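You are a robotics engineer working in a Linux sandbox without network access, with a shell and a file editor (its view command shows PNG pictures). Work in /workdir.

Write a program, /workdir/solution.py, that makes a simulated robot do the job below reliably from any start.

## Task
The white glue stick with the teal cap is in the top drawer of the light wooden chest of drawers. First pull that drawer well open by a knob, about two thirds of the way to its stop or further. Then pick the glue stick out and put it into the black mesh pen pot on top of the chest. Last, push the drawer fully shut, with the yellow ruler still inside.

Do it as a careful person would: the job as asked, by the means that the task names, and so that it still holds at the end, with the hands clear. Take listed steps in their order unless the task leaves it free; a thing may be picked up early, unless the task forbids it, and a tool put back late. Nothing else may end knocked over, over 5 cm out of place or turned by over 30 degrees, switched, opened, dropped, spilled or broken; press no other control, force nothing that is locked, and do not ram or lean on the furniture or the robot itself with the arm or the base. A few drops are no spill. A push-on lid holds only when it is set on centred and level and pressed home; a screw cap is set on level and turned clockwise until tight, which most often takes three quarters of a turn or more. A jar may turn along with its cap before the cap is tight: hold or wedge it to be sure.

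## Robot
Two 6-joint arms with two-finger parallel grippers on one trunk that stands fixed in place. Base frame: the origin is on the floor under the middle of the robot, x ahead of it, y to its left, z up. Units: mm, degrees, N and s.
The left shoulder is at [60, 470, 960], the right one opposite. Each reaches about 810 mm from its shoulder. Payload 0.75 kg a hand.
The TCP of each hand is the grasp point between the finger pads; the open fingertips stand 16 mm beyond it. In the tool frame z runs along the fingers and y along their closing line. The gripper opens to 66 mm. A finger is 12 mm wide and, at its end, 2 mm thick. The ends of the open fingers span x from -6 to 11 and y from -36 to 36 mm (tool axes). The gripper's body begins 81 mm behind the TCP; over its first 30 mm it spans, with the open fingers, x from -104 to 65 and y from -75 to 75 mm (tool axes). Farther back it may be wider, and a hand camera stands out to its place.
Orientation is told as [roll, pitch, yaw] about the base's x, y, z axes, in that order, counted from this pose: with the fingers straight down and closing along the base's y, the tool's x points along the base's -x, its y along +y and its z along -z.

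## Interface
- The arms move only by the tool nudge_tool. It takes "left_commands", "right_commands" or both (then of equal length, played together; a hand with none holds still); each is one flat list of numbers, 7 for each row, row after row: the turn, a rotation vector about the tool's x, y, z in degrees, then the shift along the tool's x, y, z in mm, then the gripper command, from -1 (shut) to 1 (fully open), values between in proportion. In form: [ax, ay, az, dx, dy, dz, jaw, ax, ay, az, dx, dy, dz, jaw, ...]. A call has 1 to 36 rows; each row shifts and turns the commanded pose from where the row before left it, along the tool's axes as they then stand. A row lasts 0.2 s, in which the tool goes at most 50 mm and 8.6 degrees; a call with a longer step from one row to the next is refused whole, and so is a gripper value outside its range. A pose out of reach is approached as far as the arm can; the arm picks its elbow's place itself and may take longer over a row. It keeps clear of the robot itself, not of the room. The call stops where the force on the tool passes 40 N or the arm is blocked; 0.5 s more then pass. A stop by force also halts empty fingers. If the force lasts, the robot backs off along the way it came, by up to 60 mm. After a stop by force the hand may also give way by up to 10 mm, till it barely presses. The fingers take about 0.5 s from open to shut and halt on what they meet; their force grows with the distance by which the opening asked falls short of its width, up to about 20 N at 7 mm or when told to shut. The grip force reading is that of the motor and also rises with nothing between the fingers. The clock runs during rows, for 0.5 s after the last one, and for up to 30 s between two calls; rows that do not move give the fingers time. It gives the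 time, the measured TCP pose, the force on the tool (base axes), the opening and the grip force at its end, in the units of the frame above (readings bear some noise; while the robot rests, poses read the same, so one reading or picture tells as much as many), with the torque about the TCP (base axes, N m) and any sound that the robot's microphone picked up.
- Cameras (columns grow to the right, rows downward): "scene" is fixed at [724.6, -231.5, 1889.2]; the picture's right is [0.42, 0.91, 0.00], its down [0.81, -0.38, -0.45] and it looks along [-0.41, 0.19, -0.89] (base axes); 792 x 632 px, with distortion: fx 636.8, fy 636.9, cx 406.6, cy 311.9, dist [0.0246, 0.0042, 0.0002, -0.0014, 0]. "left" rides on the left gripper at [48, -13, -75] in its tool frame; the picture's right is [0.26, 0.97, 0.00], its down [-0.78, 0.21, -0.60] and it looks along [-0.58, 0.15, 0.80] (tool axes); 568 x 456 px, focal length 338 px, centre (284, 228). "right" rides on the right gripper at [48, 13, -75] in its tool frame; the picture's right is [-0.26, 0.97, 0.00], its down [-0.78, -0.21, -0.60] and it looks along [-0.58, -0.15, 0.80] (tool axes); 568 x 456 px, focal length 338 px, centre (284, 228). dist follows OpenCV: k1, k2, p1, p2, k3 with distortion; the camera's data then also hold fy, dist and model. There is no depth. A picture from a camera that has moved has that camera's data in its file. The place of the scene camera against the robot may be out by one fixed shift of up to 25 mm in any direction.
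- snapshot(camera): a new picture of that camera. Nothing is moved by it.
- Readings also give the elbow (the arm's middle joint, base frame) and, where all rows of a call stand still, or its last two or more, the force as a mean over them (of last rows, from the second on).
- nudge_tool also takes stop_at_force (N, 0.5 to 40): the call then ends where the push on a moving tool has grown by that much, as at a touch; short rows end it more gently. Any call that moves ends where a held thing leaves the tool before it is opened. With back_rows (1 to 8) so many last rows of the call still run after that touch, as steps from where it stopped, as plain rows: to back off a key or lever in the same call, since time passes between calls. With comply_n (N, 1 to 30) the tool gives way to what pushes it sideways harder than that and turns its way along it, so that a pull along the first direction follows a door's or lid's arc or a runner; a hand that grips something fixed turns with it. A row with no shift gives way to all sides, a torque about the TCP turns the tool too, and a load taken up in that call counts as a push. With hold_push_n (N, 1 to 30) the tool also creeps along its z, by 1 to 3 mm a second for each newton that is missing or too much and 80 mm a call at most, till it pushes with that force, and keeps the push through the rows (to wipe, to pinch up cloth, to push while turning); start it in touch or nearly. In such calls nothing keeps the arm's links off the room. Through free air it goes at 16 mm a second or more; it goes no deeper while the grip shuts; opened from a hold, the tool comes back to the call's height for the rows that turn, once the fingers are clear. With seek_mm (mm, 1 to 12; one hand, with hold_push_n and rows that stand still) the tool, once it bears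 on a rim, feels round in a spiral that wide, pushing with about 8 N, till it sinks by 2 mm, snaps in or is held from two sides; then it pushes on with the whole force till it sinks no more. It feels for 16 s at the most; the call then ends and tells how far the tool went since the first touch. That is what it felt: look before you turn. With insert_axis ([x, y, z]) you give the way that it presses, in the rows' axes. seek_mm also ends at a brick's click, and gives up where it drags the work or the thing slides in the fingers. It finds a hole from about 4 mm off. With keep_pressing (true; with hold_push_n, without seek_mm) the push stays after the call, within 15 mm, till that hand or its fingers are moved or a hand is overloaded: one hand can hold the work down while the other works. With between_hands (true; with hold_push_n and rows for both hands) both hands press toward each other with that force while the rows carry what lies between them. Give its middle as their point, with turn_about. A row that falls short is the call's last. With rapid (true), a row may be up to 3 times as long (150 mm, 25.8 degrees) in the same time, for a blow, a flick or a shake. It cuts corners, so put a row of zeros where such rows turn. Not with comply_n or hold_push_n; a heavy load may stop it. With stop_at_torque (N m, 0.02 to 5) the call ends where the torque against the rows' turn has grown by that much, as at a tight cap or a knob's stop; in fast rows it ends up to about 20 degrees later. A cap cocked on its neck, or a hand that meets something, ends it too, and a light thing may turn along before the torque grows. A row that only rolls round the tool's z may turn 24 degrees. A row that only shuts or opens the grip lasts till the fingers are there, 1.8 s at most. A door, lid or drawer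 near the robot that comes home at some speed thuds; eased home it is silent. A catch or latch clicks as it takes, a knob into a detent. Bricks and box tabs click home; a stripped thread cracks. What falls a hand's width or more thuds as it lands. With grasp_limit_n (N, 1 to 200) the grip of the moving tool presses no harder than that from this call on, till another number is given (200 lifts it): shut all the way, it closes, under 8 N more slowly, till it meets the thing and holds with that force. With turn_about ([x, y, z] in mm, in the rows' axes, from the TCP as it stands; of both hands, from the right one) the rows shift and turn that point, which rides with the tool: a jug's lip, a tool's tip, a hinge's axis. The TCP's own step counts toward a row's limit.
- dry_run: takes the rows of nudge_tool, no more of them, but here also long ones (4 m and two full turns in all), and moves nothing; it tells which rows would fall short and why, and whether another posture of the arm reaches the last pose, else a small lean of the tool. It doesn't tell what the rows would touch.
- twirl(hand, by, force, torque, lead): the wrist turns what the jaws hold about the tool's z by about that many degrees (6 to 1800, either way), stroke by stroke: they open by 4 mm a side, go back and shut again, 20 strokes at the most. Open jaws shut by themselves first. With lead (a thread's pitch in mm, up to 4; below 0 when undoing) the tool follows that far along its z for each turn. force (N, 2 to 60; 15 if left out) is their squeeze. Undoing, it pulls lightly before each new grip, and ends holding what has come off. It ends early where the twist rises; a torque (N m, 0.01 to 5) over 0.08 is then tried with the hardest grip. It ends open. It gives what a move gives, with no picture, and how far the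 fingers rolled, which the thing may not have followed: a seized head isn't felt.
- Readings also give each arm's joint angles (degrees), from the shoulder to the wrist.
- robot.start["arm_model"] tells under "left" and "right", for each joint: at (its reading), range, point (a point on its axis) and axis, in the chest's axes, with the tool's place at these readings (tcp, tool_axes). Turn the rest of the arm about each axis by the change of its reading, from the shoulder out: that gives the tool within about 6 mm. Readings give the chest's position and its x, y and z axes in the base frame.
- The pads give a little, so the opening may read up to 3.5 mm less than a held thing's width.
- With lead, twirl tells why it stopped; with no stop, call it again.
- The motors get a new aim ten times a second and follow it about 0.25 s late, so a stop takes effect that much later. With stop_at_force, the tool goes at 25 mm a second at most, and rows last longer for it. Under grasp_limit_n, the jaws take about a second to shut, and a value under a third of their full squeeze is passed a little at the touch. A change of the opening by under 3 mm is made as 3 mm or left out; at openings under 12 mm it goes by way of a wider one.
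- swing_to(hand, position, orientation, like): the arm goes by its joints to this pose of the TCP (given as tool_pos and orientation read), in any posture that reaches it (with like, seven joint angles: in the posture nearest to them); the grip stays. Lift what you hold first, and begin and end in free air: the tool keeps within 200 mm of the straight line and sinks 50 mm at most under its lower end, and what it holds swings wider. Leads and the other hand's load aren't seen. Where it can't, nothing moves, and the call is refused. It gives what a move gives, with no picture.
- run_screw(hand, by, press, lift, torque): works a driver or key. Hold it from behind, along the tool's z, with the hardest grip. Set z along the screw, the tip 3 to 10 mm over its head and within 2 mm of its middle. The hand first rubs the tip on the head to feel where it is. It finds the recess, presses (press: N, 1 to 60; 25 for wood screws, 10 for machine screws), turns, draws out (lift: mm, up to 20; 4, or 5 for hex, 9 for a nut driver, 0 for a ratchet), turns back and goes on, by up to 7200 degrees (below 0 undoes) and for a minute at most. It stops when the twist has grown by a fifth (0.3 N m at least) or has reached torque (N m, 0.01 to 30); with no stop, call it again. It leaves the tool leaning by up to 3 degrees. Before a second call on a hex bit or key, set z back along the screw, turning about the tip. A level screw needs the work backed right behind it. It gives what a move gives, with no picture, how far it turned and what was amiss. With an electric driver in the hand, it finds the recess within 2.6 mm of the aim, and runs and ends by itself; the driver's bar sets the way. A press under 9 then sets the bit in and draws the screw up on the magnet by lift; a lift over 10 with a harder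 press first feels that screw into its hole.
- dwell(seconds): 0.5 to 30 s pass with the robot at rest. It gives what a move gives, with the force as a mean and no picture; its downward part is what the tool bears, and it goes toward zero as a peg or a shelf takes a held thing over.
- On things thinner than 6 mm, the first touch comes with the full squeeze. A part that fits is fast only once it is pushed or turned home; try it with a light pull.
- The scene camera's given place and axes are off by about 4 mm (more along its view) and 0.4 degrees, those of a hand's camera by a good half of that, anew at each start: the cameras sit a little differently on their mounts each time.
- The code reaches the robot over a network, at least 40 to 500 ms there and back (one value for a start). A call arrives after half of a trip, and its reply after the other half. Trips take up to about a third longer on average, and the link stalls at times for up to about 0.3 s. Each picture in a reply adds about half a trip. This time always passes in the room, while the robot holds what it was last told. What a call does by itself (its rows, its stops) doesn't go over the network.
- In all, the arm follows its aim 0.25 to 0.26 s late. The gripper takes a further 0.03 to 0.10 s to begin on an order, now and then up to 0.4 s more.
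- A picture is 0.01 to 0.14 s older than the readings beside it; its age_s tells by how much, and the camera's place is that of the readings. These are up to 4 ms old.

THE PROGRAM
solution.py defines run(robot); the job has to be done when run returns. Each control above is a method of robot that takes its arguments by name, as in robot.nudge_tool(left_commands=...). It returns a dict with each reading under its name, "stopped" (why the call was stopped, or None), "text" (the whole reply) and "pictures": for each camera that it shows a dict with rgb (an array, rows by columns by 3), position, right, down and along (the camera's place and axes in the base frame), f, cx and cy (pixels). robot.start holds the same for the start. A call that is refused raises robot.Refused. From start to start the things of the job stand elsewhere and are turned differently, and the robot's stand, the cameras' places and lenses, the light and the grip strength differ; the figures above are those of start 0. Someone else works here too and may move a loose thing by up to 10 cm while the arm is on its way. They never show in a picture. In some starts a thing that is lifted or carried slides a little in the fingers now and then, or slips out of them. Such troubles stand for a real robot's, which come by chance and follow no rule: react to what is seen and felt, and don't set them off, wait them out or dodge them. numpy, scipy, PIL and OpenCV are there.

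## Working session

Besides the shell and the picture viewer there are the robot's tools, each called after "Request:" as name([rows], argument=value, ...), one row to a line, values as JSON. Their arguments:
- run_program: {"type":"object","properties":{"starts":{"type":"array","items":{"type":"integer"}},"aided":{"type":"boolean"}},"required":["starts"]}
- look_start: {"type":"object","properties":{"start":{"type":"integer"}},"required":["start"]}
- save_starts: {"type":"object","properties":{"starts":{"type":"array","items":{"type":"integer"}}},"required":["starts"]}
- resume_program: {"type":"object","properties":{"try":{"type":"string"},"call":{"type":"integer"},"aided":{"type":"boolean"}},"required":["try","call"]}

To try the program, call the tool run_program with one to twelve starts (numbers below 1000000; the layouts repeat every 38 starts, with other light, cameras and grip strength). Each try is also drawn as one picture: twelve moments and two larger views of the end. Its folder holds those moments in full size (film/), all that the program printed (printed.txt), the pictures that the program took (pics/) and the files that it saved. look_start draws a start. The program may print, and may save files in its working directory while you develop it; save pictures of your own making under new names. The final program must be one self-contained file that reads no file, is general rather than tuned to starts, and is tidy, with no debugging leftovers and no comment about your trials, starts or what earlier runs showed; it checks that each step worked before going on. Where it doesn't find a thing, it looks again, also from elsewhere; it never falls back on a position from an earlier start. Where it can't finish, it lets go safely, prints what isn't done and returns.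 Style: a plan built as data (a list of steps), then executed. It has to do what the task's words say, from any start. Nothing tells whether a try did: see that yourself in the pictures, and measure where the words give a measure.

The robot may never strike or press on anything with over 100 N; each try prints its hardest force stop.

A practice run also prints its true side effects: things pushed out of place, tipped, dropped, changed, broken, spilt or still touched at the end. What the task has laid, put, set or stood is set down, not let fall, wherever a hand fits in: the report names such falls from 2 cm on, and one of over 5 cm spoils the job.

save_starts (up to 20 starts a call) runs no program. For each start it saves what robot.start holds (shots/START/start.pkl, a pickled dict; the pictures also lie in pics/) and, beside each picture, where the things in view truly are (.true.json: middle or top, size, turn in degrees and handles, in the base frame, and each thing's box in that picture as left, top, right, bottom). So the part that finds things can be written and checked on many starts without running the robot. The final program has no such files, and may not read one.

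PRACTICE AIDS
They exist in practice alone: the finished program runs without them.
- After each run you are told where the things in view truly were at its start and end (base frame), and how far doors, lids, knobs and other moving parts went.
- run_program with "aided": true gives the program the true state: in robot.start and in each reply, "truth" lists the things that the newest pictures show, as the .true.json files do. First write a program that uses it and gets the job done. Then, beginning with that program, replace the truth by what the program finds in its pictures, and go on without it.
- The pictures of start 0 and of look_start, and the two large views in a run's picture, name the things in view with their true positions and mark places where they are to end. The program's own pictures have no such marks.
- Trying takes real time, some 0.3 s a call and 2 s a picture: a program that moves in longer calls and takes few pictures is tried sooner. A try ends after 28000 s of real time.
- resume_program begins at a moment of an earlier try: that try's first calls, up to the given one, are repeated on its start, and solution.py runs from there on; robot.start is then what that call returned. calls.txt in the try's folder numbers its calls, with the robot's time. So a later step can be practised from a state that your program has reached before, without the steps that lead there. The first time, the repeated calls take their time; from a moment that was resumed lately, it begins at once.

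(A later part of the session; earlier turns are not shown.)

Request:
run_program(starts=[19,20,21,22,23,24,25,26,27,28], aided=true)

```text
start 19: the program ran to its end; ended at 137 s after 63 calls; force stops 4, the hardest at 40 N; side effects: none; picture: runs/010_start19/film.png
truly, at the start (base frame, mm): top chest drawer middle [853.0, 146.0, 767.0], slid to 0.0 (shut 0.0, open 343.0); pen pot middle [653.0, 177.0, 949.0], turned -158.0 degrees
truly, at the end (base frame, mm): top chest drawer middle [610.0, -97.0, 767.0], slid to 343.0 (shut 0.0, open 343.0); glue stick middle [323.0, 67.0, 779.0], turned -148.0 degrees; pen pot middle [653.0, 177.0, 949.0], turned -158.0 degrees
truly, parts that move: top chest drawer slides from 0 (shut) to 343 (open) mm: 0 at the start, 0 to 343 on the way, 343 at the end; desk fan speed dial turns from 0 (shut) to 120 (open) degrees: 0 at the start, 0 to 0 on the way, 0 at the end; dial turns from 0 (shut) to 355 (open) degrees: 0 at the start, 0 to 0 on the way, 0 at the end; second chest drawer slides from 0 (shut) to 343 (open) mm: 0 at the start, 0 to 0 on the way, 0 at the end; desk fan vanes turns from 0 (shut) to 180 (open) degrees: 0 at the start, 0 to 0 on the way, 0 at the end
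THING glue stick [ -82.7 -318.9  779. ] 0
OPENED 343.0 of 343.0 est 343.0

start 20: the program ran to its end; ended at 149 s after 75 calls; force stops 2, the hardest at 40 N; side effects: none; picture: runs/010_start20/film.png
truly, at the start (base frame, mm): top chest drawer middle [924.0, 146.0, 767.0], slid to 0.0 (shut 0.0, open 343.0); pen pot middle [661.0, 281.0, 949.0], turned -86.0 degrees
truly, at the end (base frame, mm): top chest drawer middle [830.0, 53.0, 767.0], slid to 131.9 (shut 0.0, open 343.0); glue stick middle [645.0, 287.0, 779.0], turned 105.0 degrees; pen pot middle [661.0, 281.0, 949.0], turned -86.0 degrees; desk fan speed dial middle [787.0, 320.0, 947.0], turned to 0.0 degrees (shut 0.0, open 120.0); desk fan vanes middle [807.0, 340.0, 1165.0], turned to 0.0 degrees (shut 0.0, open 180.0); desk fan middle [836.0, 370.0, 1099.0], turned -45.0 degrees; ruler middle [816.0, 153.0, 732.0], turned -45.0 degrees
truly, parts that move: top chest drawer slides from 0 (shut) to 343 (open) mm: 0 at the start, 0 to 131.9 on the way, 131.9 at the end; desk fan speed dial turns from 0 (shut) to 120 (open) degrees: 0 at the start, 0 to 0 on the way, 0 at the end; dial turns from 0 (shut) to 355 (open) degrees: 0 at the start, 0 to 0 on the way, 0 at the end; second chest drawer slides from 0 (shut) to 343 (open) mm: 0 at the start, 0 to 0 on the way, 0 at the end; desk fan vanes turns from 0 (shut) to 180 (open) degrees: 0 at the start, 0 to 0 on the way, 0 at the end
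THING glue stick [-205.1 -297.   779. ] 0
THING ruler [-231.2  -81.3  732. ] 0
OPENED 131.9 of 343.0 est 132.58348551743546

start 21: the program ran to its end; ended at 85 s after 32 calls; force stops 0; side effects: none; picture: runs/010_start21/film.png
truly, at the start (base frame, mm): top chest drawer middle [711.0, 75.0, 767.0], slid to 0.0 (shut 0.0, open 343.0); pen pot middle [588.0, 41.0, 949.0], turned -156.0 degrees; desk fan vanes middle [595.0, 270.0, 1165.0], turned to 0.0 degrees (shut 0.0, open 180.0); desk fan speed dial middle [575.0, 249.0, 947.0], turned to 0.0 degrees (shut 0.0, open 120.0); desk fan middle [624.0, 299.0, 1099.0], turned -45.0 degrees
truly, at the end (base frame, mm): top chest drawer middle [551.0, -86.0, 767.0], slid to 227.4 (shut 0.0, open 343.0); glue stick middle [320.0, 77.0, 779.0], turned 83.0 degrees; pen pot middle [588.0, 41.0, 949.0], turned -156.0 degrees; desk fan vanes middle [595.0, 270.0, 1165.0], turned to 0.0 degrees (shut 0.0, open 180.0); desk fan cord middle [571.0, 521.0, 909.0]; desk fan middle [624.0, 299.0, 1099.0], turned -45.0 degrees; desk fan speed dial middle [575.0, 249.0, 947.0], turned to 0.0 degrees (shut 0.0, open 120.0)
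truly, parts that move: top chest drawer slides from 0 (shut) to 343 (open) mm: 0 at the start, 0 to 227.4 on the way, 227.4 at the end; desk fan vanes turns from 0 (shut) to 180 (open) degrees: 0 at the start, 0 to 0 on the way, 0 at the end; desk fan speed dial turns from 0 (shut) to 120 (open) degrees: 0 at the start, 0 to 0 on the way, 0 at the end; dial turns from 0 (shut) to 355 (open) degrees: 0 at the start, 0 to 0 on the way, 0 at the end; second chest drawer slides from 0 (shut) to 343 (open) mm: 0 at the start, 0 to 0 on the way, 0 at the end
THING glue stick [-122.3 -277.9  779. ] 0
OPENED 227.4 of 227.0 est 227.22519114619297

start 22: the program ran to its end; ended at 120 s after 48 calls; force stops 2, the hardest at 40 N; side effects: none; picture: runs/010_start22/film.png
truly, at the start (base frame, mm): top chest drawer middle [782.0, 146.0, 767.0], slid to 0.0 (shut 0.0, open 343.0); pen pot middle [687.0, 132.0, 949.0], turned -54.0 degrees; desk fan vanes middle [666.0, 340.0, 1165.0], turned to 0.0 degrees (shut 0.0, open 180.0); desk fan speed dial middle [645.0, 320.0, 947.0], turned to 0.0 degrees (shut 0.0, open 120.0)
truly, at the end (base frame, mm): top chest drawer middle [551.0, -86.0, 767.0], slid to 327.2 (shut 0.0, open 343.0); glue stick middle [507.0, -1.0, 779.0], turned 126.0 degrees; pen pot middle [687.0, 132.0, 949.0], turned -54.0 degrees; desk fan vanes middle [666.0, 340.0, 1165.0], turned to 0.0 degrees (shut 0.0, open 180.0); desk fan plug middle [599.0, 740.0, 1000.0], turned -45.0 degrees; desk fan speed dial middle [645.0, 320.0, 947.0], turned to 0.0 degrees (shut 0.0, open 120.0); desk fan middle [695.0, 370.0, 1099.0], turned -45.0 degrees; desk fan cord middle [642.0, 592.0, 909.0]
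truly, parts that move: top chest drawer slides from 0 (shut) to 343 (open) mm: 0 at the start, 0 to 327.2 on the way, 327.2 at the end; desk fan vanes turns from 0 (shut) to 180 (open) degrees: 0 at the start, 0 to 0 on the way, 0 at the end; desk fan speed dial turns from 0 (shut) to 120 (open) degrees: 0 at the start, 0 to 0 on the way, 0 at the end; dial turns from 0 (shut) to 355 (open) degrees: 0 at the start, 0 to 0 on the way, 0 at the end; second chest drawer slides from 0 (shut) to 343 (open) mm: 0 at the start, 0 to 0 on the way, 0 at the end
THING glue stick [-199.1  -90.9  779. ] 0
OPENED 327.2 of 325.0 est 325.0728617648961

start 23: the program ran to its end; ended at 117 s after 48 calls; force stops 2, the hardest at 40 N; side effects: none; picture: runs/010_start23/film.png
truly, at the start (base frame, mm): top chest drawer middle [888.0, 110.0, 767.0], slid to 0.0 (shut 0.0, open 343.0); pen pot middle [653.0, 190.0, 949.0], turned 49.0 degrees
truly, at the end (base frame, mm): top chest drawer middle [646.0, -132.0, 767.0], slid to 343.0 (shut 0.0, open 343.0); glue stick middle [581.0, -115.0, 779.0], turned -38.0 degrees; pen pot middle [653.0, 190.0, 949.0], turned 49.0 degrees
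truly, parts that move: top chest drawer slides from 0 (shut) to 343 (open) mm: 0 at the start, 0 to 343 on the way, 343 at the end; desk fan speed dial turns from 0 (shut) to 120 (open) degrees: 0 at the start, 0 to 0 on the way, 0 at the end; dial turns from 0 (shut) to 355 (open) degrees: 0 at the start, 0 to 0 on the way, 0 at the end; second chest drawer slides from 0 (shut) to 343 (open) mm: 0 at the start, 0 to 0 on the way, 0 at the end; desk fan vanes turns from 0 (shut) to 180 (open) degrees: 0 at the start, 0 to 0 on the way, 0 at the end
THING glue stick [-136.5  -58.   779. ] 0
OPENED 343.0 of 343.0 est 341.71979102981595

start 24: the program ran to its end; ended at 132 s after 50 calls; force stops 3, the hardest at 40 N; side effects: none; picture: runs/010_start24/film.png
truly, at the start (base frame, mm): top chest drawer middle [818.0, 181.0, 767.0], slid to 0.0 (shut 0.0, open 343.0); pen pot middle [713.0, 141.0, 949.0], turned -26.0 degrees
truly, at the end (base frame, mm): top chest drawer middle [575.0, -61.0, 767.0], slid to 343.0 (shut 0.0, open 343.0); glue stick middle [542.0, 55.0, 779.0], turned -4.0 degrees; pen pot middle [713.0, 141.0, 949.0], turned -26.0 degrees; desk fan vanes middle [701.0, 376.0, 1165.0], turned to 0.0 degrees (shut 0.0, open 180.0); desk fan speed dial middle [681.0, 355.0, 947.0], turned to 0.0 degrees (shut 0.0, open 120.0)
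truly, parts that move: top chest drawer slides from 0 (shut) to 343 (open) mm: 0 at the start, 0 to 343 on the way, 343 at the end; desk fan speed dial turns from 0 (shut) to 120 (open) degrees: 0 at the start, 0 to 0 on the way, 0 at the end; dial turns from 0 (shut) to 355 (open) degrees: 0 at the start, 0 to 0 on the way, 0 at the end; second chest drawer slides from 0 (shut) to 343 (open) mm: 0 at the start, 0 to 0 on the way, 0 at the end; desk fan vanes turns from 0 (shut) to 180 (open) degrees: 0 at the start, 0 to 0 on the way, 0 at the end
THING glue stick [-229.1 -106.1  779. ] 0
OPENED 343.0 of 343.0 est 342.2615860906464

start 25: the program ran to its end; ended at 113 s after 50 calls; force stops 2, the hardest at 40 N; side effects: none; picture: runs/010_start25/film.png
truly, at the start (base frame, mm): top chest drawer middle [853.0, 146.0, 767.0], slid to 0.0 (shut 0.0, open 343.0); pen pot middle [585.0, 250.0, 949.0], turned 13.0 degrees
truly, at the end (base frame, mm): top chest drawer middle [610.0, -97.0, 767.0], slid to 343.0 (shut 0.0, open 343.0); glue stick middle [484.0, 112.0, 779.0], turned -133.0 degrees; pen pot middle [663.0, 234.0, 949.0], turned 17.0 degrees
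truly, parts that move: top chest drawer slides from 0 (shut) to 343 (open) mm: 0 at the start, 0 to 343 on the way, 343 at the end; desk fan speed dial turns from 0 (shut) to 120 (open) degrees: 0 at the start, 0 to 0 on the way, 0 at the end; dial turns from 0 (shut) to 355 (open) degrees: 0 at the start, 0 to 0 on the way, 0 at the end; second chest drawer slides from 0 (shut) to 343 (open) mm: 0 at the start, 0 to 0 on the way, 0 at the end
THING glue stick [-228.4 -236.9  779. ] 0
OPENED 343.0 of 343.0 est 342.6964153835048

start 26: the program ran to its end; ended at 104 s after 43 calls; force stops 2, the hardest at 40 N; side effects: none; picture: runs/010_start26/film.png
truly, at the start (base frame, mm): top chest drawer middle [818.0, 181.0, 767.0], slid to 0.0 (shut 0.0, open 343.0); pen pot middle [633.0, 238.0, 949.0], turned 134.0 degrees; desk fan vanes middle [701.0, 376.0, 1165.0], turned to 0.0 degrees (shut 0.0, open 180.0)
truly, at the end (base frame, mm): top chest drawer middle [575.0, -61.0, 767.0], slid to 343.0 (shut 0.0, open 343.0); glue stick middle [452.0, 135.0, 779.0], turned 148.0 degrees; pen pot middle [633.0, 238.0, 949.0], turned 134.0 degrees; desk fan vanes middle [701.0, 376.0, 1165.0], turned to 0.0 degrees (shut 0.0, open 180.0); desk fan speed dial middle [681.0, 355.0, 947.0], turned to 0.0 degrees (shut 0.0, open 120.0)
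truly, parts that move: top chest drawer slides from 0 (shut) to 343 (open) mm: 0 at the start, 0 to 343 on the way, 343 at the end; desk fan vanes turns from 0 (shut) to 180 (open) degrees: 0 at the start, 0 to 0 on the way, 0 at the end; desk fan speed dial turns from 0 (shut) to 120 (open) degrees: 0 at the start, 0 to 0 on the way, 0 at the end; dial turns from 0 (shut) to 355 (open) degrees: 0 at the start, 0 to 0 on the way, 0 at the end; second chest drawer slides from 0 (shut) to 343 (open) mm: 0 at the start, 0 to 0 on the way, 0 at the end
THING glue stick [-222.  -226.3  779. ] 0
OPENED 343.0 of 343.0 est 342.7603785735415

start 27: the program ran to its end; ended at 128 s after 47 calls; force stops 3, the hardest at 40 N; side effects: none; picture: runs/010_start27/film.png
truly, at the start (base frame, mm): top chest drawer middle [818.0, 110.0, 767.0], slid to 0.0 (shut 0.0, open 343.0); pen pot middle [598.0, 180.0, 949.0], turned -85.0 degrees; desk fan vanes middle [701.0, 305.0, 1165.0], turned to 0.0 degrees (shut 0.0, open 180.0)
truly, at the end (base frame, mm): top chest drawer middle [575.0, -132.0, 767.0], slid to 343.0 (shut 0.0, open 343.0); glue stick middle [504.0, 43.0, 779.0], turned -116.0 degrees; pen pot middle [545.0, 240.0, 949.0], turned -85.0 degrees; desk fan vanes middle [701.0, 305.0, 1165.0], turned to 0.0 degrees (shut 0.0, open 180.0)
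truly, parts that move: top chest drawer slides from 0 (shut) to 343 (open) mm: 0 at the start, 0 to 343 on the way, 343 at the end; desk fan vanes turns from 0 (shut) to 180 (open) degrees: 0 at the start, 0 to 0 on the way, 0 at the end; desk fan speed dial turns from 0 (shut) to 120 (open) degrees: 0 at the start, 0 to 0 on the way, 0 at the end; dial turns from 0 (shut) to 355 (open) degrees: 0 at the start, 0 to 0 on the way, 0 at the end; second chest drawer slides from 0 (shut) to 343 (open) mm: 0 at the start, 0 to 0 on the way, 0 at the end
THING glue stick [-243.6 -174.3  779. ] 0
OPENED 343.0 of 343.0 est 339.3426256331452

start 28: the program ran to its end; ended at 94 s after 39 calls; force stops 1, the hardest at 40 N; side effects: none; picture: runs/010_start28/film.png
truly, at the start (base frame, mm): top chest drawer middle [706.0, -550.0, 767.0], slid to 0.0 (shut 0.0, open 343.0); pen pot middle [610.0, -512.0, 949.0], turned 1.0 degrees
truly, at the end (base frame, mm): top chest drawer middle [467.0, -550.0, 767.0], slid to 239.0 (shut 0.0, open 343.0); glue stick middle [587.0, -383.0, 779.0], turned -51.0 degrees; pen pot middle [610.0, -512.0, 949.0], turned 1.0 degrees; ruler middle [528.0, -635.0, 732.0], turned -90.0 degrees; kitchen timer middle [668.0, -610.0, 917.0], turned -90.0 degrees; marker pen middle [648.0, -790.0, 909.0], turned -110.0 degrees; dial middle [668.0, -610.0, 948.0], turned to 0.0 degrees (shut 0.0, open 355.0)
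truly, parts that move: top chest drawer slides from 0 (shut) to 343 (open) mm: 0 at the start, 0 to 324.3 on the way, 239 at the end; dial turns from 0 (shut) to 355 (open) degrees: 0 at the start, 0 to 0 on the way, 0 at the end; desk fan speed dial turns from 0 (shut) to 120 (open) degrees: 0 at the start, 0 to 0 on the way, 0 at the end; desk fan vanes turns from 0 (shut) to 180 (open) degrees: 0 at the start, 0 to 0 on the way, 0 at the end; second chest drawer slides from 0 (shut) to 343 (open) mm: 0 at the start, 0 to 0 on the way, 0 at the end
FAIL the arm did not get to its goal
FAIL the arm did not get to its goal
FAIL the arm did not get to its goal
Traceback (most recent call last):
  File "solution.py", line 1043, in run
    try: _run(spy)
         ~~~~^^^^^
  File "solution.py", line 979, in run
    for arm in job.arms: job.park(arm)
                         ~~~~~~~~^^^^^
  File "solution.py", line 1035, in g
    r = f(self, *a, **k)
  File "solution.py", line 849, in park
    arm.travel(arm.HOME)
    ~~~~~~~~~~^^^^^^^^^^
  File "solution.py", line 763, in travel
    raise Failure("the arm met something")
<run_path>.Failure: the arm met something
```

Request:
run_program(starts=[29,30,31,32,33,34,35,36,37], aided=true)

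```text
start 29: the program ran to its end; ended at 64 s after 24 calls; force stops 3, the hardest at 40 N; side effects: none; picture: runs/011_start29/film.png
truly, at the start (base frame, mm): top chest drawer middle [853.0, 217.0, 767.0], slid to 0.0 (shut 0.0, open 343.0); pen pot middle [722.0, 194.0, 949.0], turned -47.0 degrees; desk fan vanes middle [736.0, 411.0, 1165.0], turned to 0.0 degrees (shut 0.0, open 180.0)
truly, at the end (base frame, mm): top chest drawer middle [621.0, -15.0, 767.0], slid to 327.6 (shut 0.0, open 343.0); glue stick middle [531.0, 145.0, 779.0], turned -93.0 degrees; pen pot middle [722.0, 194.0, 949.0], turned -47.0 degrees; ruler middle [723.0, 87.0, 732.0], turned -45.0 degrees
truly, parts that move: top chest drawer slides from 0 (shut) to 343 (open) mm: 0 at the start, 0 to 327.6 on the way, 327.6 at the end; desk fan vanes turns from 0 (shut) to 180 (open) degrees: 0 at the start, 0 to 0 on the way, 0 at the end; desk fan speed dial turns from 0 (shut) to 120 (open) degrees: 0 at the start, 0 to 0 on the way, 0 at the end; dial turns from 0 (shut) to 355 (open) degrees: 0 at the start, 0 to 0 on the way, 0 at the end; second chest drawer slides from 0 (shut) to 343 (open) mm: 0 at the start, 0 to 0 on the way, 0 at the end
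FAIL a straight move is out of reach
FAIL there is no free way for the arm
FAIL there is no free way for the arm
FAIL there is no free way for the arm
Traceback (most recent call last):
  File "solution.py", line 1043, in run
    try: _run(spy)
         ~~~~^^^^^
  File "solution.py", line 979, in run
    for arm in job.arms: job.park(arm)
                         ~~~~~~~~^^^^^
  File "solution.py", line 1035, in g
    r = f(self, *a, **k)
  File "solution.py", line 849, in park
    arm.travel(arm.HOME)
    ~~~~~~~~~~^^^^^^^^^^
  File "solution.py", line 760, in travel
    raise Failure("there is no free way for the arm")
<run_path>.Failure: there is no free way for the arm

start 30: the program ran to its end; ended at 119 s after 48 calls; force stops 1, the hardest at 40 N; side effects: none; picture: runs/011_start30/film.png
truly, at the start (base frame, mm): top chest drawer middle [818.0, 110.0, 767.0], slid to 0.0 (shut 0.0, open 343.0); pen pot middle [617.0, 148.0, 949.0], turned 166.0 degrees
truly, at the end (base frame, mm): top chest drawer middle [575.0, -132.0, 767.0], slid to 343.0 (shut 0.0, open 343.0); glue stick middle [416.0, -45.0, 779.0], turned -108.0 degrees; pen pot middle [617.0, 148.0, 949.0], turned 166.0 degrees; desk fan vanes middle [701.0, 305.0, 1165.0], turned to 0.0 degrees (shut 0.0, open 180.0)
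truly, parts that move: top chest drawer slides from 0 (shut) to 343 (open) mm: 0 at the start, 0 to 343 on the way, 343 at the end; desk fan speed dial turns from 0 (shut) to 120 (open) degrees: 0 at the start, 0 to 0 on the way, 0 at the end; dial turns from 0 (shut) to 355 (open) degrees: 0 at the start, 0 to 0 on the way, 0 at the end; second chest drawer slides from 0 (shut) to 343 (open) mm: 0 at the start, 0 to 0 on the way, 0 at the end; desk fan vanes turns from 0 (shut) to 180 (open) degrees: 0 at the start, 0 to 0 on the way, 0 at the end
FAIL the knob slipped out of the fingers
THING glue stick [-119.1 -174.3  779. ] 0
OPENED 343.0 of 343.0 est 367.14945376162746

start 31: the program ran to its end; ended at 143 s after 53 calls; force stops 3, the hardest at 40 N; side effects: none; picture: runs/011_start31/film.png
truly, at the start (base frame, mm): top chest drawer middle [888.0, 110.0, 767.0], slid to 0.0 (shut 0.0, open 343.0); pen pot middle [652.0, 191.0, 949.0], turned 111.0 degrees
truly, at the end (base frame, mm): top chest drawer middle [646.0, -132.0, 767.0], slid to 343.0 (shut 0.0, open 343.0); glue stick middle [470.0, 113.0, 779.0], turned -173.0 degrees; pen pot middle [652.0, 191.0, 949.0], turned 111.0 degrees
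truly, parts that move: top chest drawer slides from 0 (shut) to 343 (open) mm: 0 at the start, 0 to 343 on the way, 343 at the end; desk fan speed dial turns from 0 (shut) to 120 (open) degrees: 0 at the start, 0 to 0 on the way, 0 at the end; dial turns from 0 (shut) to 355 (open) degrees: 0 at the start, 0 to 0 on the way, 0 at the end; second chest drawer slides from 0 (shut) to 343 (open) mm: 0 at the start, 0 to 0 on the way, 0 at the end; desk fan vanes turns from 0 (shut) to 180 (open) degrees: 0 at the start, 0 to 0 on the way, 0 at the end
THING glue stick [-219.6 -297.3  779. ] 0
OPENED 343.0 of 343.0 est 340.9921802080958

start 32: the program ran to its end; ended at 166 s after 81 calls; force stops 5, the hardest at 40 N; side effects: none; picture: runs/011_start32/film.png
truly, at the start (base frame, mm): top chest drawer middle [924.0, 146.0, 767.0], slid to 0.0 (shut 0.0, open 343.0); pen pot middle [709.0, 243.0, 949.0], turned 15.0 degrees
truly, at the end (base frame, mm): top chest drawer middle [681.0, -97.0, 767.0], slid to 343.0 (shut 0.0, open 343.0); glue stick middle [554.0, 24.0, 779.0], turned 120.0 degrees; pen pot middle [709.0, 243.0, 949.0], turned 15.0 degrees
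truly, parts that move: top chest drawer slides from 0 (shut) to 343 (open) mm: 0 at the start, 0 to 343 on the way, 343 at the end; desk fan speed dial turns from 0 (shut) to 120 (open) degrees: 0 at the start, 0 to 0 on the way, 0 at the end; desk fan vanes turns from 0 (shut) to 180 (open) degrees: 0 at the start, 0 to 0 on the way, 0 at the end; dial turns from 0 (shut) to 355 (open) degrees: 0 at the start, 0 to 0 on the way, 0 at the end; second chest drawer slides from 0 (shut) to 343 (open) mm: 0 at the start, 0 to 0 on the way, 0 at the end
FAIL the hand met something
THING glue stick [-165.5 -175.4  779. ] 0
OPENED 343.0 of 343.0 est 342.9356967934659

start 33: the program ran to its end; ended at 117 s after 49 calls; force stops 3, the hardest at 40 N; side effects: none; picture: runs/011_start33/film.png
truly, at the start (base frame, mm): top chest drawer middle [853.0, 146.0, 767.0], slid to 0.0 (shut 0.0, open 343.0); pen pot middle [588.0, 243.0, 949.0], turned -40.0 degrees
truly, at the end (base frame, mm): top chest drawer middle [610.0, -97.0, 767.0], slid to 343.0 (shut 0.0, open 343.0); glue stick middle [450.0, 52.0, 779.0], turned -177.0 degrees; pen pot middle [588.0, 243.0, 949.0], turned -40.0 degrees
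truly, parts that move: top chest drawer slides from 0 (shut) to 343 (open) mm: 0 at the start, 0 to 343 on the way, 343 at the end; desk fan speed dial turns from 0 (shut) to 120 (open) degrees: 0 at the start, 0 to 0 on the way, 0 at the end; dial turns from 0 (shut) to 355 (open) degrees: 0 at the start, 0 to 0 on the way, 0 at the end; second chest drawer slides from 0 (shut) to 343 (open) mm: 0 at the start, 0 to 0 on the way, 0 at the end; desk fan vanes turns from 0 (shut) to 180 (open) degrees: 0 at the start, 0 to 0 on the way, 0 at the end
THING glue stick [-161.9 -218.5  779. ] 0
OPENED 343.0 of 343.0 est 338.25306107336047

start 34: the program ran to its end; ended at 100 s after 39 calls; force stops 3, the hardest at 40 N; side effects: none; picture: runs/011_start34/film.png
truly, at the start (base frame, mm): top chest drawer middle [782.0, 146.0, 767.0], slid to 0.0 (shut 0.0, open 343.0); pen pot middle [658.0, 91.0, 949.0], turned -43.0 degrees
truly, at the end (base frame, mm): top chest drawer middle [551.0, -86.0, 767.0], slid to 327.3 (shut 0.0, open 343.0); glue stick middle [323.0, 56.0, 779.0], turned 53.0 degrees; pen pot middle [658.0, 91.0, 949.0], turned -43.0 degrees; desk fan vanes middle [666.0, 340.0, 1165.0], turned to 0.0 degrees (shut 0.0, open 180.0); desk fan middle [695.0, 370.0, 1099.0], turned -45.0 degrees; desk fan speed dial middle [645.0, 320.0, 947.0], turned to 0.0 degrees (shut 0.0, open 120.0)
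truly, parts that move: top chest drawer slides from 0 (shut) to 343 (open) mm: 0 at the start, 0 to 327.3 on the way, 327.3 at the end; desk fan speed dial turns from 0 (shut) to 120 (open) degrees: 0 at the start, 0 to 0 on the way, 0 at the end; dial turns from 0 (shut) to 355 (open) degrees: 0 at the start, 0 to 0 on the way, 0 at the end; second chest drawer slides from 0 (shut) to 343 (open) mm: 0 at the start, 0 to 0 on the way, 0 at the end; desk fan vanes turns from 0 (shut) to 180 (open) degrees: 0 at the start, 0 to 0 on the way, 0 at the end
THING glue stick [-109.2 -261.3  779. ] 0
OPENED 327.3 of 323.0 est 326.35299079613947

start 35: the program ran to its end; ended at 61 s after 22 calls; force stops 3, the hardest at 40 N; side effects: none; picture: runs/011_start35/film.png
truly, at the start (base frame, mm): top chest drawer middle [853.0, 217.0, 767.0], slid to 0.0 (shut 0.0, open 343.0); pen pot middle [699.0, 216.0, 949.0], turned -161.0 degrees; desk fan vanes middle [736.0, 411.0, 1165.0], turned to 0.0 degrees (shut 0.0, open 180.0)
truly, at the end (base frame, mm): top chest drawer middle [627.0, -10.0, 767.0], slid to 319.9 (shut 0.0, open 343.0); glue stick middle [556.0, 197.0, 779.0], turned -84.0 degrees; pen pot middle [699.0, 216.0, 949.0], turned -161.0 degrees; ruler middle [707.0, 71.0, 732.0], turned -45.0 degrees
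truly, parts that move: top chest drawer slides from 0 (shut) to 343 (open) mm: 0 at the start, 0 to 319.9 on the way, 319.9 at the end; desk fan vanes turns from 0 (shut) to 180 (open) degrees: 0 at the start, 0 to 0 on the way, 0 at the end; desk fan speed dial turns from 0 (shut) to 120 (open) degrees: 0 at the start, 0 to 0 on the way, 0 at the end; dial turns from 0 (shut) to 355 (open) degrees: 0 at the start, 0 to 0 on the way, 0 at the end; second chest drawer slides from 0 (shut) to 343 (open) mm: 0 at the start, 0 to 0 on the way, 0 at the end
FAIL a straight move is out of reach
FAIL there is no free way for the arm
FAIL there is no free way for the arm
FAIL there is no free way for the arm
Traceback (most recent call last):
  File "solution.py", line 1043, in run
    try: _run(spy)
         ~~~~^^^^^
  File "solution.py", line 979, in run
    for arm in job.arms: job.park(arm)
                         ~~~~~~~~^^^^^
  File "solution.py", line 1035, in g
    r = f(self, *a, **k)
  File "solution.py", line 849, in park
    arm.travel(arm.HOME)
    ~~~~~~~~~~^^^^^^^^^^
  File "solution.py", line 760, in travel
    raise Failure("there is no free way for the arm")
<run_path>.Failure: there is no free way for the arm

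start 36: the program ran to its end; ended at 119 s after 41 calls; force stops 0; side effects: none; picture: runs/011_start36/film.png
truly, at the start (base frame, mm): top chest drawer middle [782.0, 75.0, 767.0], slid to 0.0 (shut 0.0, open 343.0); pen pot middle [591.0, 113.0, 949.0], turned -10.0 degrees; desk fan vanes middle [666.0, 270.0, 1165.0], turned to 0.0 degrees (shut 0.0, open 180.0)
truly, at the end (base frame, mm): top chest drawer middle [551.0, -156.0, 767.0], slid to 327.3 (shut 0.0, open 343.0); glue stick middle [368.0, -117.0, 779.0], turned -44.0 degrees; pen pot middle [591.0, 113.0, 949.0], turned -10.0 degrees; desk fan vanes middle [666.0, 270.0, 1165.0], turned to 0.0 degrees (shut 0.0, open 180.0); desk fan cord middle [642.0, 521.0, 909.0]
truly, parts that move: top chest drawer slides from 0 (shut) to 343 (open) mm: 0 at the start, 0 to 327.3 on the way, 327.3 at the end; desk fan vanes turns from 0 (shut) to 180 (open) degrees: 0 at the start, 0 to 0 on the way, 0 at the end; desk fan speed dial turns from 0 (shut) to 120 (open) degrees: 0 at the start, 0 to 0 on the way, 0 at the end; dial turns from 0 (shut) to 355 (open) degrees: 0 at the start, 0 to 0 on the way, 0 at the end; second chest drawer slides from 0 (shut) to 343 (open) mm: 0 at the start, 0 to 0 on the way, 0 at the end
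THING glue stick [ -68.9 -157.3  779. ] 0
OPENED 327.3 of 326.0 est 329.6214121990905

start 37: the program ran to its end; ended at 126 s after 46 calls; force stops 3, the hardest at 40 N; side effects: none; picture: runs/011_start37/film.png
truly, at the start (base frame, mm): top chest drawer middle [818.0, 110.0, 767.0], slid to 0.0 (shut 0.0, open 343.0); pen pot middle [608.0, 199.0, 949.0], turned -127.0 degrees; desk fan vanes middle [701.0, 305.0, 1165.0], turned to 0.0 degrees (shut 0.0, open 180.0)
truly, at the end (base frame, mm): top chest drawer middle [575.0, -132.0, 767.0], slid to 343.0 (shut 0.0, open 343.0); glue stick middle [375.0, 71.0, 779.0], turned 19.0 degrees; pen pot middle [608.0, 199.0, 949.0], turned -127.0 degrees; desk fan vanes middle [701.0, 305.0, 1165.0], turned to 0.0 degrees (shut 0.0, open 180.0)
truly, parts that move: top chest drawer slides from 0 (shut) to 343 (open) mm: 0 at the start, 0 to 343 on the way, 343 at the end; desk fan vanes turns from 0 (shut) to 180 (open) degrees: 0 at the start, 0 to 0 on the way, 0 at the end; desk fan speed dial turns from 0 (shut) to 120 (open) degrees: 0 at the start, 0 to 0 on the way, 0 at the end; dial turns from 0 (shut) to 355 (open) degrees: 0 at the start, 0 to 0 on the way, 0 at the end; second chest drawer slides from 0 (shut) to 343 (open) mm: 0 at the start, 0 to 0 on the way, 0 at the end
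THING glue stick [-172.2 -285.3  779. ] 0
OPENED 343.0 of 343.0 est 343.0
```

```bash
cd /workdir; grep -v "widest_opening\|^> park\|^> stroke" runs/010_start28/trace.txt | cut -c1-200 | tail -n +3; echo; grep -v "widest_opening\|^> park\|^> stroke" runs/011_start29/trace.txt | cut -c1-200 | sed -n 4,36p
```

```text
  #0 look right scores [128. 128.] err [ 0.8 -0.3 -0.1 -3.6 -1.5 -2.6  4.6 -5.3 -0.7] t 0.0+-1.0 true 0.0 jump [-0.4  2.5  1.6] at [ 240.9 -101.7 1187.8] mount [-1.8 -0.8  1.4] 76
< find_chest None cpu 17.6
> plan_stroke [343.0]
< plan_stroke ['right', 1, array([-1. , -0. , -0.1]), np.float64(343.0)] cpu 2.9
> grip_knob ['right', 1, array([-1. , -0. , -0.1])]
  #1 l 2 at [  230.1 -1018.4  1156.9] lag [3.  0.6 1.5] q [  0 -18  90   0 109   0] F [-10.7   1.9  10.5] w 65.9 0.1 T 21.6
  #2 r 4 at [ 241.2 -102.  1187.8] lag [-0.3  0.3  0. ] q [  6 -18  84   0 114   6] F [ 0.1 -0.8  0.7] w 65.9 0.2 T 23.1
  #3 r 21 at [  84.2  -59.5 1016.7] lag [-0.9  1.2 -3.4] q [-32  22 101  74 102 -72] F [-2.5  2.7  4. ] w 65.9 0.1 T 28.1
  #4 r 17 at [ 78.6 201.6 797.4] lag [ 1.8  1.  -2. ] q [ -56   52  113  125   79 -154] F [-2.7  3.2  2.5] w 65.9 0.1 T 32.2
  #5 look right scores [88. 93.] err [ 0.8  0.1 -0.3 -4.  -1.3 -2.3  8.3 -6.2 -1. ] t 0.8+-1.0 true 0.0 jump [ 3.7 -2.6 -2.4] at [ 82.3 199.  794.9] mount [-1.8 -0.8  1.4] 76
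  #6 r 6 at [ 39.8 200.1 789.2] lag [-1.4  3.2  0.3] q [ -50   53  107  131   73 -151] F [ 7.6 -8.8  9.3] w 65.9 0.1 T 35.4
  #7 r 2 at [ 35.2 202.4 791.9] lag [-0.1  2.8  0. ] q [ -50   53  106  131   73 -151] F [ 7.4 -7.4  8.6] w 65.9 0.0 T 36.6
  #8 look right scores [ 89. 102.] err [ 0.8  0.2 -0.6 -3.6 -0.9 -2.1  7.6 -7.5 -2.1] t 1.3+-1.0 true 0.0 jump [-1.6 -0.2  0.4] at [ 33.6 202.2 792.3] mount [-1.8 -0.8  1.4] 76
  #9 r 4 at [  2.8 201.6 787.3] lag [-0.9  2.7  1.4] q [ -47   56  100  132   70 -149] F [ 7.1 -6.   6.6] w 65.9 0.0 T 39.5
  #10 r 4 at [  2.4 200.7 786.4] lag [-0.4  3.6  2.3] q [ -46   56  100  132   70 -149] F [ 7.9 -7.5  8. ] w 33.3 32.5 T 41.2
> drag ['right', np.float64(343.0)]
  #11 r 9 at [ 53.1 200.5 786.9] lag [8.8 3.8 1.8] q [ -52   53  108  128   76 -153] F [-21.2  13.   -3. ] w 33.3 32.9 T 43.7
  #12 r 9 at [111.2 200.9 786.3] lag [10.7  3.4  2.4] q [ -60   52  116  122   81 -157] F [-19.3  10.1  -1.3] w 33.6 33.1 T 46.2
  #13 r 9 at [172.4 200.7 785.9] lag [9.6 3.6 2.8] q [ -69   51  122  113   84 -160] F [-16.4   7.8  -0.9] w 33.6 32.8 T 48.8
  #14 r 9 at [231.  200.7 785.7] lag [10.9  3.6  3. ] q [ -80   51  124  102   86 -162] F [-15.5   8.5   0.5] w 33.6 33.1 T 51.3
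  #15 r 9 at [290.4 200.3 785.5] lag [11.6  4.   3.2] q [ -92   51  125   91   87 -163] F [-13.6   5.9   0.3] w 33.6 32.8 T 53.8
  #16 r 6 at [329.3 199.5 785.4] lag [11.2  4.8  3.4] q [ -99   51  126   84   87 -163] F [-15.6   0.8   0.9] w 33.6 32.9 T 55.7
  #17 r 4 at [329.7 199.6 785.3] lag [16.9  4.7  3.4] q [ -99   51  125   84   87 -163] F [-14.7  -1.7   0.9] w 33.6 32.5 T 57.2
  #18 r 4 at [329.8 199.6 785.3] lag [22.8  4.7  3.4] q [ -99   51  125   84   87 -163] F [-15.1  -0.5   1.1] w 33.6 32.7 T 58.7
  #19 r 4 at [329.9 199.6 785.3] lag [28.7  4.7  3.4] q [ -99   51  125   83   87 -163] F [-13.6  -0.2  -0.2] w 33.6 31.8 T 60.2
  #20 r 4 at [329.7 199.9 785.5] lag [34.9  4.4  3.2] q [ -99   51  125   83   87 -163] F [-13.2   0.2   0.2] w 33.6 32.9 T 61.8
  #21 r 4 at [329.7 199.9 785.5] lag [40.9  4.4  3.2] q [ -99   51  125   83   87 -163] F [-12.5   0.6  -0.8] w 33.6 33.3 T 63.3
  #22 r 4 at [329.8 199.9 785.5] lag [46.8  4.4  3.2] q [ -99   51  125   83   87 -163] F [-12.5   0.2  -0.8] w 33.6 32.8 T 64.8
  #23 r 4 at [329.9 199.9 785.5] lag [52.7  4.4  3.2] q [ -99   51  125   83   87 -163] F [-12.5   0.9  -0.1] w 33.6 32.3 T 66.3
  #24 r 4 at [329.9 199.9 785.5] lag [58.6  4.4  3.2] q [ -99   51  125   83   87 -163] F [-12.2   0.7   0.2] w 33.6 32.7 T 67.8
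  #25 r 4 at [330.  199.9 785.5] lag [64.5  4.4  3.2] q [ -99   51  125   83   87 -163] F [-12.3   0.6  -0.3] w 33.6 32.7 T 69.3
  #26 r 13 at [330.1 199.9 785.5] lag [82.4  4.4  3.2] q [ -99   51  125   83   87 -163] F [-11.5   1.5   0.5] w 33.6 33.3 T 72.7
> let_go ['right']
  #27 r 9 at [258.8 200.7 785.4] lag [71.4 -0.8  0.1] q [ -85   51  126   98   87 -163] F [14.3  3.9  1.2] w 33.6 33.5 T 75.2
  #28 r 4 at [252.1 198.1 785.4] lag [78.1  1.8  0. ] q [ -84   51  126   99   87 -163] F [0.2 2.7 0.9] w 65.9 0.1 T 76.9
  #29 r 7 at [330.6 177.1 784.3] lag [77.9  3.1  4.8] q [-100   51  129   82   87 -166] F [-0.3  5.7 -9.6] w 65.9 0.0 T 79.0
  #30 look right scores [ 1. 16.] err [ 0.8  0.2 -0.6 -3.6 -0.9 -2.1  7.6 -7.5 -2.1] t 329.1+-4.2 true 254.0 jump [0. 0. 0.] at [330.6 177.1 784.3] mount [-1.8 -0.8  1.4] 76
< stroke None cpu 5.9
> plan_stroke [343.0]
< plan_stroke ['right', 1, array([-1.,  0.,  0.]), np.float64(343.0)] cpu 0.4
> grip_knob ['right', 1, array([-1.,  0.,  0.])]
  #31 r 4 at [330.6 176.3 784.5] lag [77.9  4.   4.6] q [-100   51  129   82   87 -166] F [-1.1  4.4 -7.3] w 65.9 0.0 T 82.1
  #32 r 31 at [330.6 176.2 784.5] lag [79.5 24.8 -1. ] q [-100   51  129   82   87 -166] F [ 0.2  4.5 -6.3] w 65.9 0.1 T 83.1
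PRINT FAIL the arm did not get to its goal
> plan_stroke [343.0]
< plan_stroke ['right', 1, array([-1.,  0.,  0.]), np.float64(343.0)] cpu 0.4
> grip_knob ['right', 1, array([-1.,  0.,  0.])]
  #33 r 4 at [330.6 176.  784.7] lag [79.5 25.  -1.2] q [-100   51  129   82   87 -166] F [ 0.7  3.  -6.3] w 65.9 0.0 T 85.0
  #34 r 1 at [330.6 175.9 784.8] lag [79.5 25.1 -1.3] q [-100   51  129   82   87 -166] F [-0.1  2.9 -5.4] w 65.9 0.1 T 86.0
PRINT FAIL the arm did not get to its goal
> plan_stroke [343.0]
< plan_stroke ['right', 1, array([-1.,  0.,  0.]), np.float64(343.0)] cpu 0.4
> grip_knob ['right', 1, array([-1.,  0.,  0.])]
  #35 r 4 at [330.7 175.8 784.8] lag [79.4 25.2 -1.3] q [-100   51  129   82   87 -166] F [-0.9  2.6 -4.5] w 65.9 0.1 T 87.9
  #36 r 1 at [330.8 175.8 784.9] lag [79.3 25.2 -1.4] q [-100   51  129   82   87 -166] F [-0.3  2.  -4.6] w 65.9 0.0 T 88.8
PRINT FAIL the arm did not get to its goal
  #38 r 38 at [327.8 175.2 784.4] lag [-98.8  39.5 273.1] q [-100   51  130   84   87 -175] F [ 3.2  5.9 -0.3] w 65.9 0.2 T 91.3
   STOPPED stopped in row 10 (right hand): the force on the tool passed its limit at 40 N (the readings are from after the stop); the commanded pose is now the measured one
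  #39 r 28 at [247.2  95.6 842.5] lag [0. 0. 0.] q [ -76   33  131   72   84 -132] F [-0.1 -1.6  4.2] w 65.9 0.1 T 93.9
PRINT Traceback (most recent call last):
  File "solution.py", line 1043, in run
    try: _run(spy)
         ~~~~^^^^^
  File "solution.py", line 979, in run
    for arm in job.arms: job.park(arm)
                         ~~~~~~~~^^^^^
  File "solution.py", line 1035, in g
    r = f(self, *a, **k)
  File "solution.py", line 849, in park
    arm.travel(arm.HOME)
    ~~~~~~~~~~^^^^^^^^^^
  File "solution.py", line 763, in travel
    raise Failure("the arm met something")
<run_path>.Failure: the arm met something


< find_chest None cpu 17.0
> plan_stroke [343.0]
< plan_stroke ['left', 0, array([-0.6,  0.1, -0.8]), np.float64(343.0)] cpu 0.8
> grip_knob ['left', 0, array([-0.6,  0.1, -0.8])]
  #1 l 4 at [ 165.  -423.7 1183.9] lag [0.3 0.  0.1] q [ 37  -3  69   0 115  37] F [ 0.6 -0.3  0.2] w 65.9 0.1 T 19.3
  #2 l 29 at [  52.4 -210.8  849.6] lag [ 1.6 -0.7 -4.1] q [ 40  40  79 -44  58 -66] F [1.1 3.3 5. ] w 65.9 0.2 T 26.1
  #3 look left scores [66. 66.] err [ 0.5 -0.2  0.2 -3.5  0.   2.1  6.8  1.4  0.2] t 0.0+-1.0 true 0.0 jump [3.  1.7 2.3] at [  55.4 -209.1  851.9] mount [ 3.   2.5 -2.9] 71
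  #4 l 7 at [  28.5 -207.3  809.1] lag [-1.5  1.  -1.7] q [ 37  46  78 -47  53 -66] F [  2.6 -16.1   4.3] w 65.9 0.2 T 29.6
  #5 l 1 at [  25.6 -204.2  810.9] lag [-2.1 -0.4 -1.1] q [ 37  46  77 -47  54 -66] F [  3.  -18.2   3.6] w 65.9 0.2 T 30.6
  #6 look left scores [45. 44.] err [ 0.5 -0.1  0.2 -3.6  0.   2.1  6.7  1.3  0.1] t 0.1+-1.0 true 0.0 jump [ 0.   0.1 -0.3] at [  25.6 -204.1  810.6] mount [ 3.   2.5 -2.9] 71
  #7 l 5 at [   2.1 -203.   785.2] lag [-1.5  1.6 -1.1] q [ 34  50  75 -48  51 -66] F [  3.6 -15.9   6.7] w 65.9 0.0 T 33.7
  #8 l 1 at [   1.6 -200.2  785.2] lag [-0.4  0.9 -1.1] q [ 34  51  74 -48  52 -66] F [  3.9 -18.    4.8] w 65.9 0.0 T 34.6
  #9 l 4 at [   2.1 -199.3  784.8] lag [-0.9  0.  -0.7] q [ 35  51  74 -48  51 -66] F [  3.8 -17.1   5.3] w 31.0 33.3 T 36.5
> drag ['left', np.float64(343.0)]
  #10 l 9 at [  38.  -199.   784.8] lag [23.1 -0.3 -0.7] q [ 39  50  76 -50  54 -61] F [-15.4  23.2  -0.3] w 31.0 33.2 T 39.0
  #11 l 9 at [  97.5 -198.5  784.9] lag [23.7 -0.7 -0.9] q [ 46  50  76 -48  58 -56] F [-14.    4.    0.3] w 31.0 32.9 T 41.5
  #12 l 9 at [ 157.7 -198.4  785.2] lag [23.5 -0.9 -1.2] q [ 52  51  74 -45  63 -54] F [-15.8  -8.6   0.8] w 31.0 33.3 T 44.0
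  #13 l 9 at [ 214.7 -198.   785.3] lag [26.5 -1.3 -1.2] q [ 58  53  69 -43  69 -52] F [-18.2 -14.3   0.8] w 31.0 32.9 T 46.5
  #14 l 9 at [ 272.5 -197.3  785.2] lag [28.7 -2.  -1.1] q [ 64  57  61 -40  76 -51] F [-20.4 -21.9   5.4] w 31.0 33.2 T 49.0
   STOPPED stopped in row 9 (left hand): the force on the tool passed its limit at 40 N (the readings are from after the stop); the commanded pose is now the measured one
  #15 l 9 at [ 330.8 -197.3  785. ] lag [0. 0. 0.] q [ 70  63  48 -37  85 -51] F [3.1 5.3 2. ] w 31.0 32.6 T 52.0
  #16 l 4 at [ 330.8 -197.4  784.9] lag [6.  0.1 0.1] q [ 70  64  47 -37  86 -52] F [-16.8 -27.5   1.6] w 31.0 33.5 T 53.5
  #17 l 4 at [ 330.8 -197.2  784.8] lag [11.9 -0.   0.2] q [ 70  65  45 -37  87 -52] F [-21.  -32.5   2.7] w 31.0 33.2 T 55.0
   STOPPED stopped in row 2 (left hand): the force on the tool passed its limit at 40 N (the readings are from after the stop); the commanded pose is now the measured one
  #18 l 4 at [ 330.6 -197.2  784.7] lag [0. 0. 0.] q [ 70  65  45 -37  88 -52] F [4.2 7.8 0.5] w 31.0 32.8 T 56.1
  #19 l 4 at [ 330.6 -197.3  784.7] lag [ 6.   0.1 -0. ] q [ 70  66  44 -37  88 -52] F [-17.2 -29.1   1.3] w 31.0 32.8 T 57.5
  #20 l 4 at [ 330.7 -197.3  784.6] lag [11.9  0.1  0. ] q [ 70  66  42 -37  90 -52] F [-21.  -33.2   2. ] w 31.0 33.1 T 59.1
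   STOPPED stopped in row 3 (left hand): the force on the tool passed its limit at 40 N (the readings are from after the stop); the commanded pose is now the measured one
  #21 l 4 at [ 330.4 -196.8  784.5] lag [0. 0. 0.] q [ 70  67  41 -37  90 -53] F [ 7.8 14.9  0.5] w 31.0 32.9 T 60.2
   STOPPED stopped in row 4 (left hand): the force on the tool changed by as much as was asked; the commanded pose now lies on the row's line, as far along as the tool got
  #22 l 13 at [ 330.5 -196.8  784.5] lag [0. 0. 0.] q [ 70  67  41 -37  90 -53] F [11.5 21.9  0. ] w 31.0 32.2 T 61.7
> let_go ['left']
  #23 l 1 at [ 330.5 -196.8  784.5] lag [0. 0. 0.] q [ 70  67  41 -37  90 -53] F [ 9.5 20.1 -0.4] w 31.0 33.9 T 62.6
```

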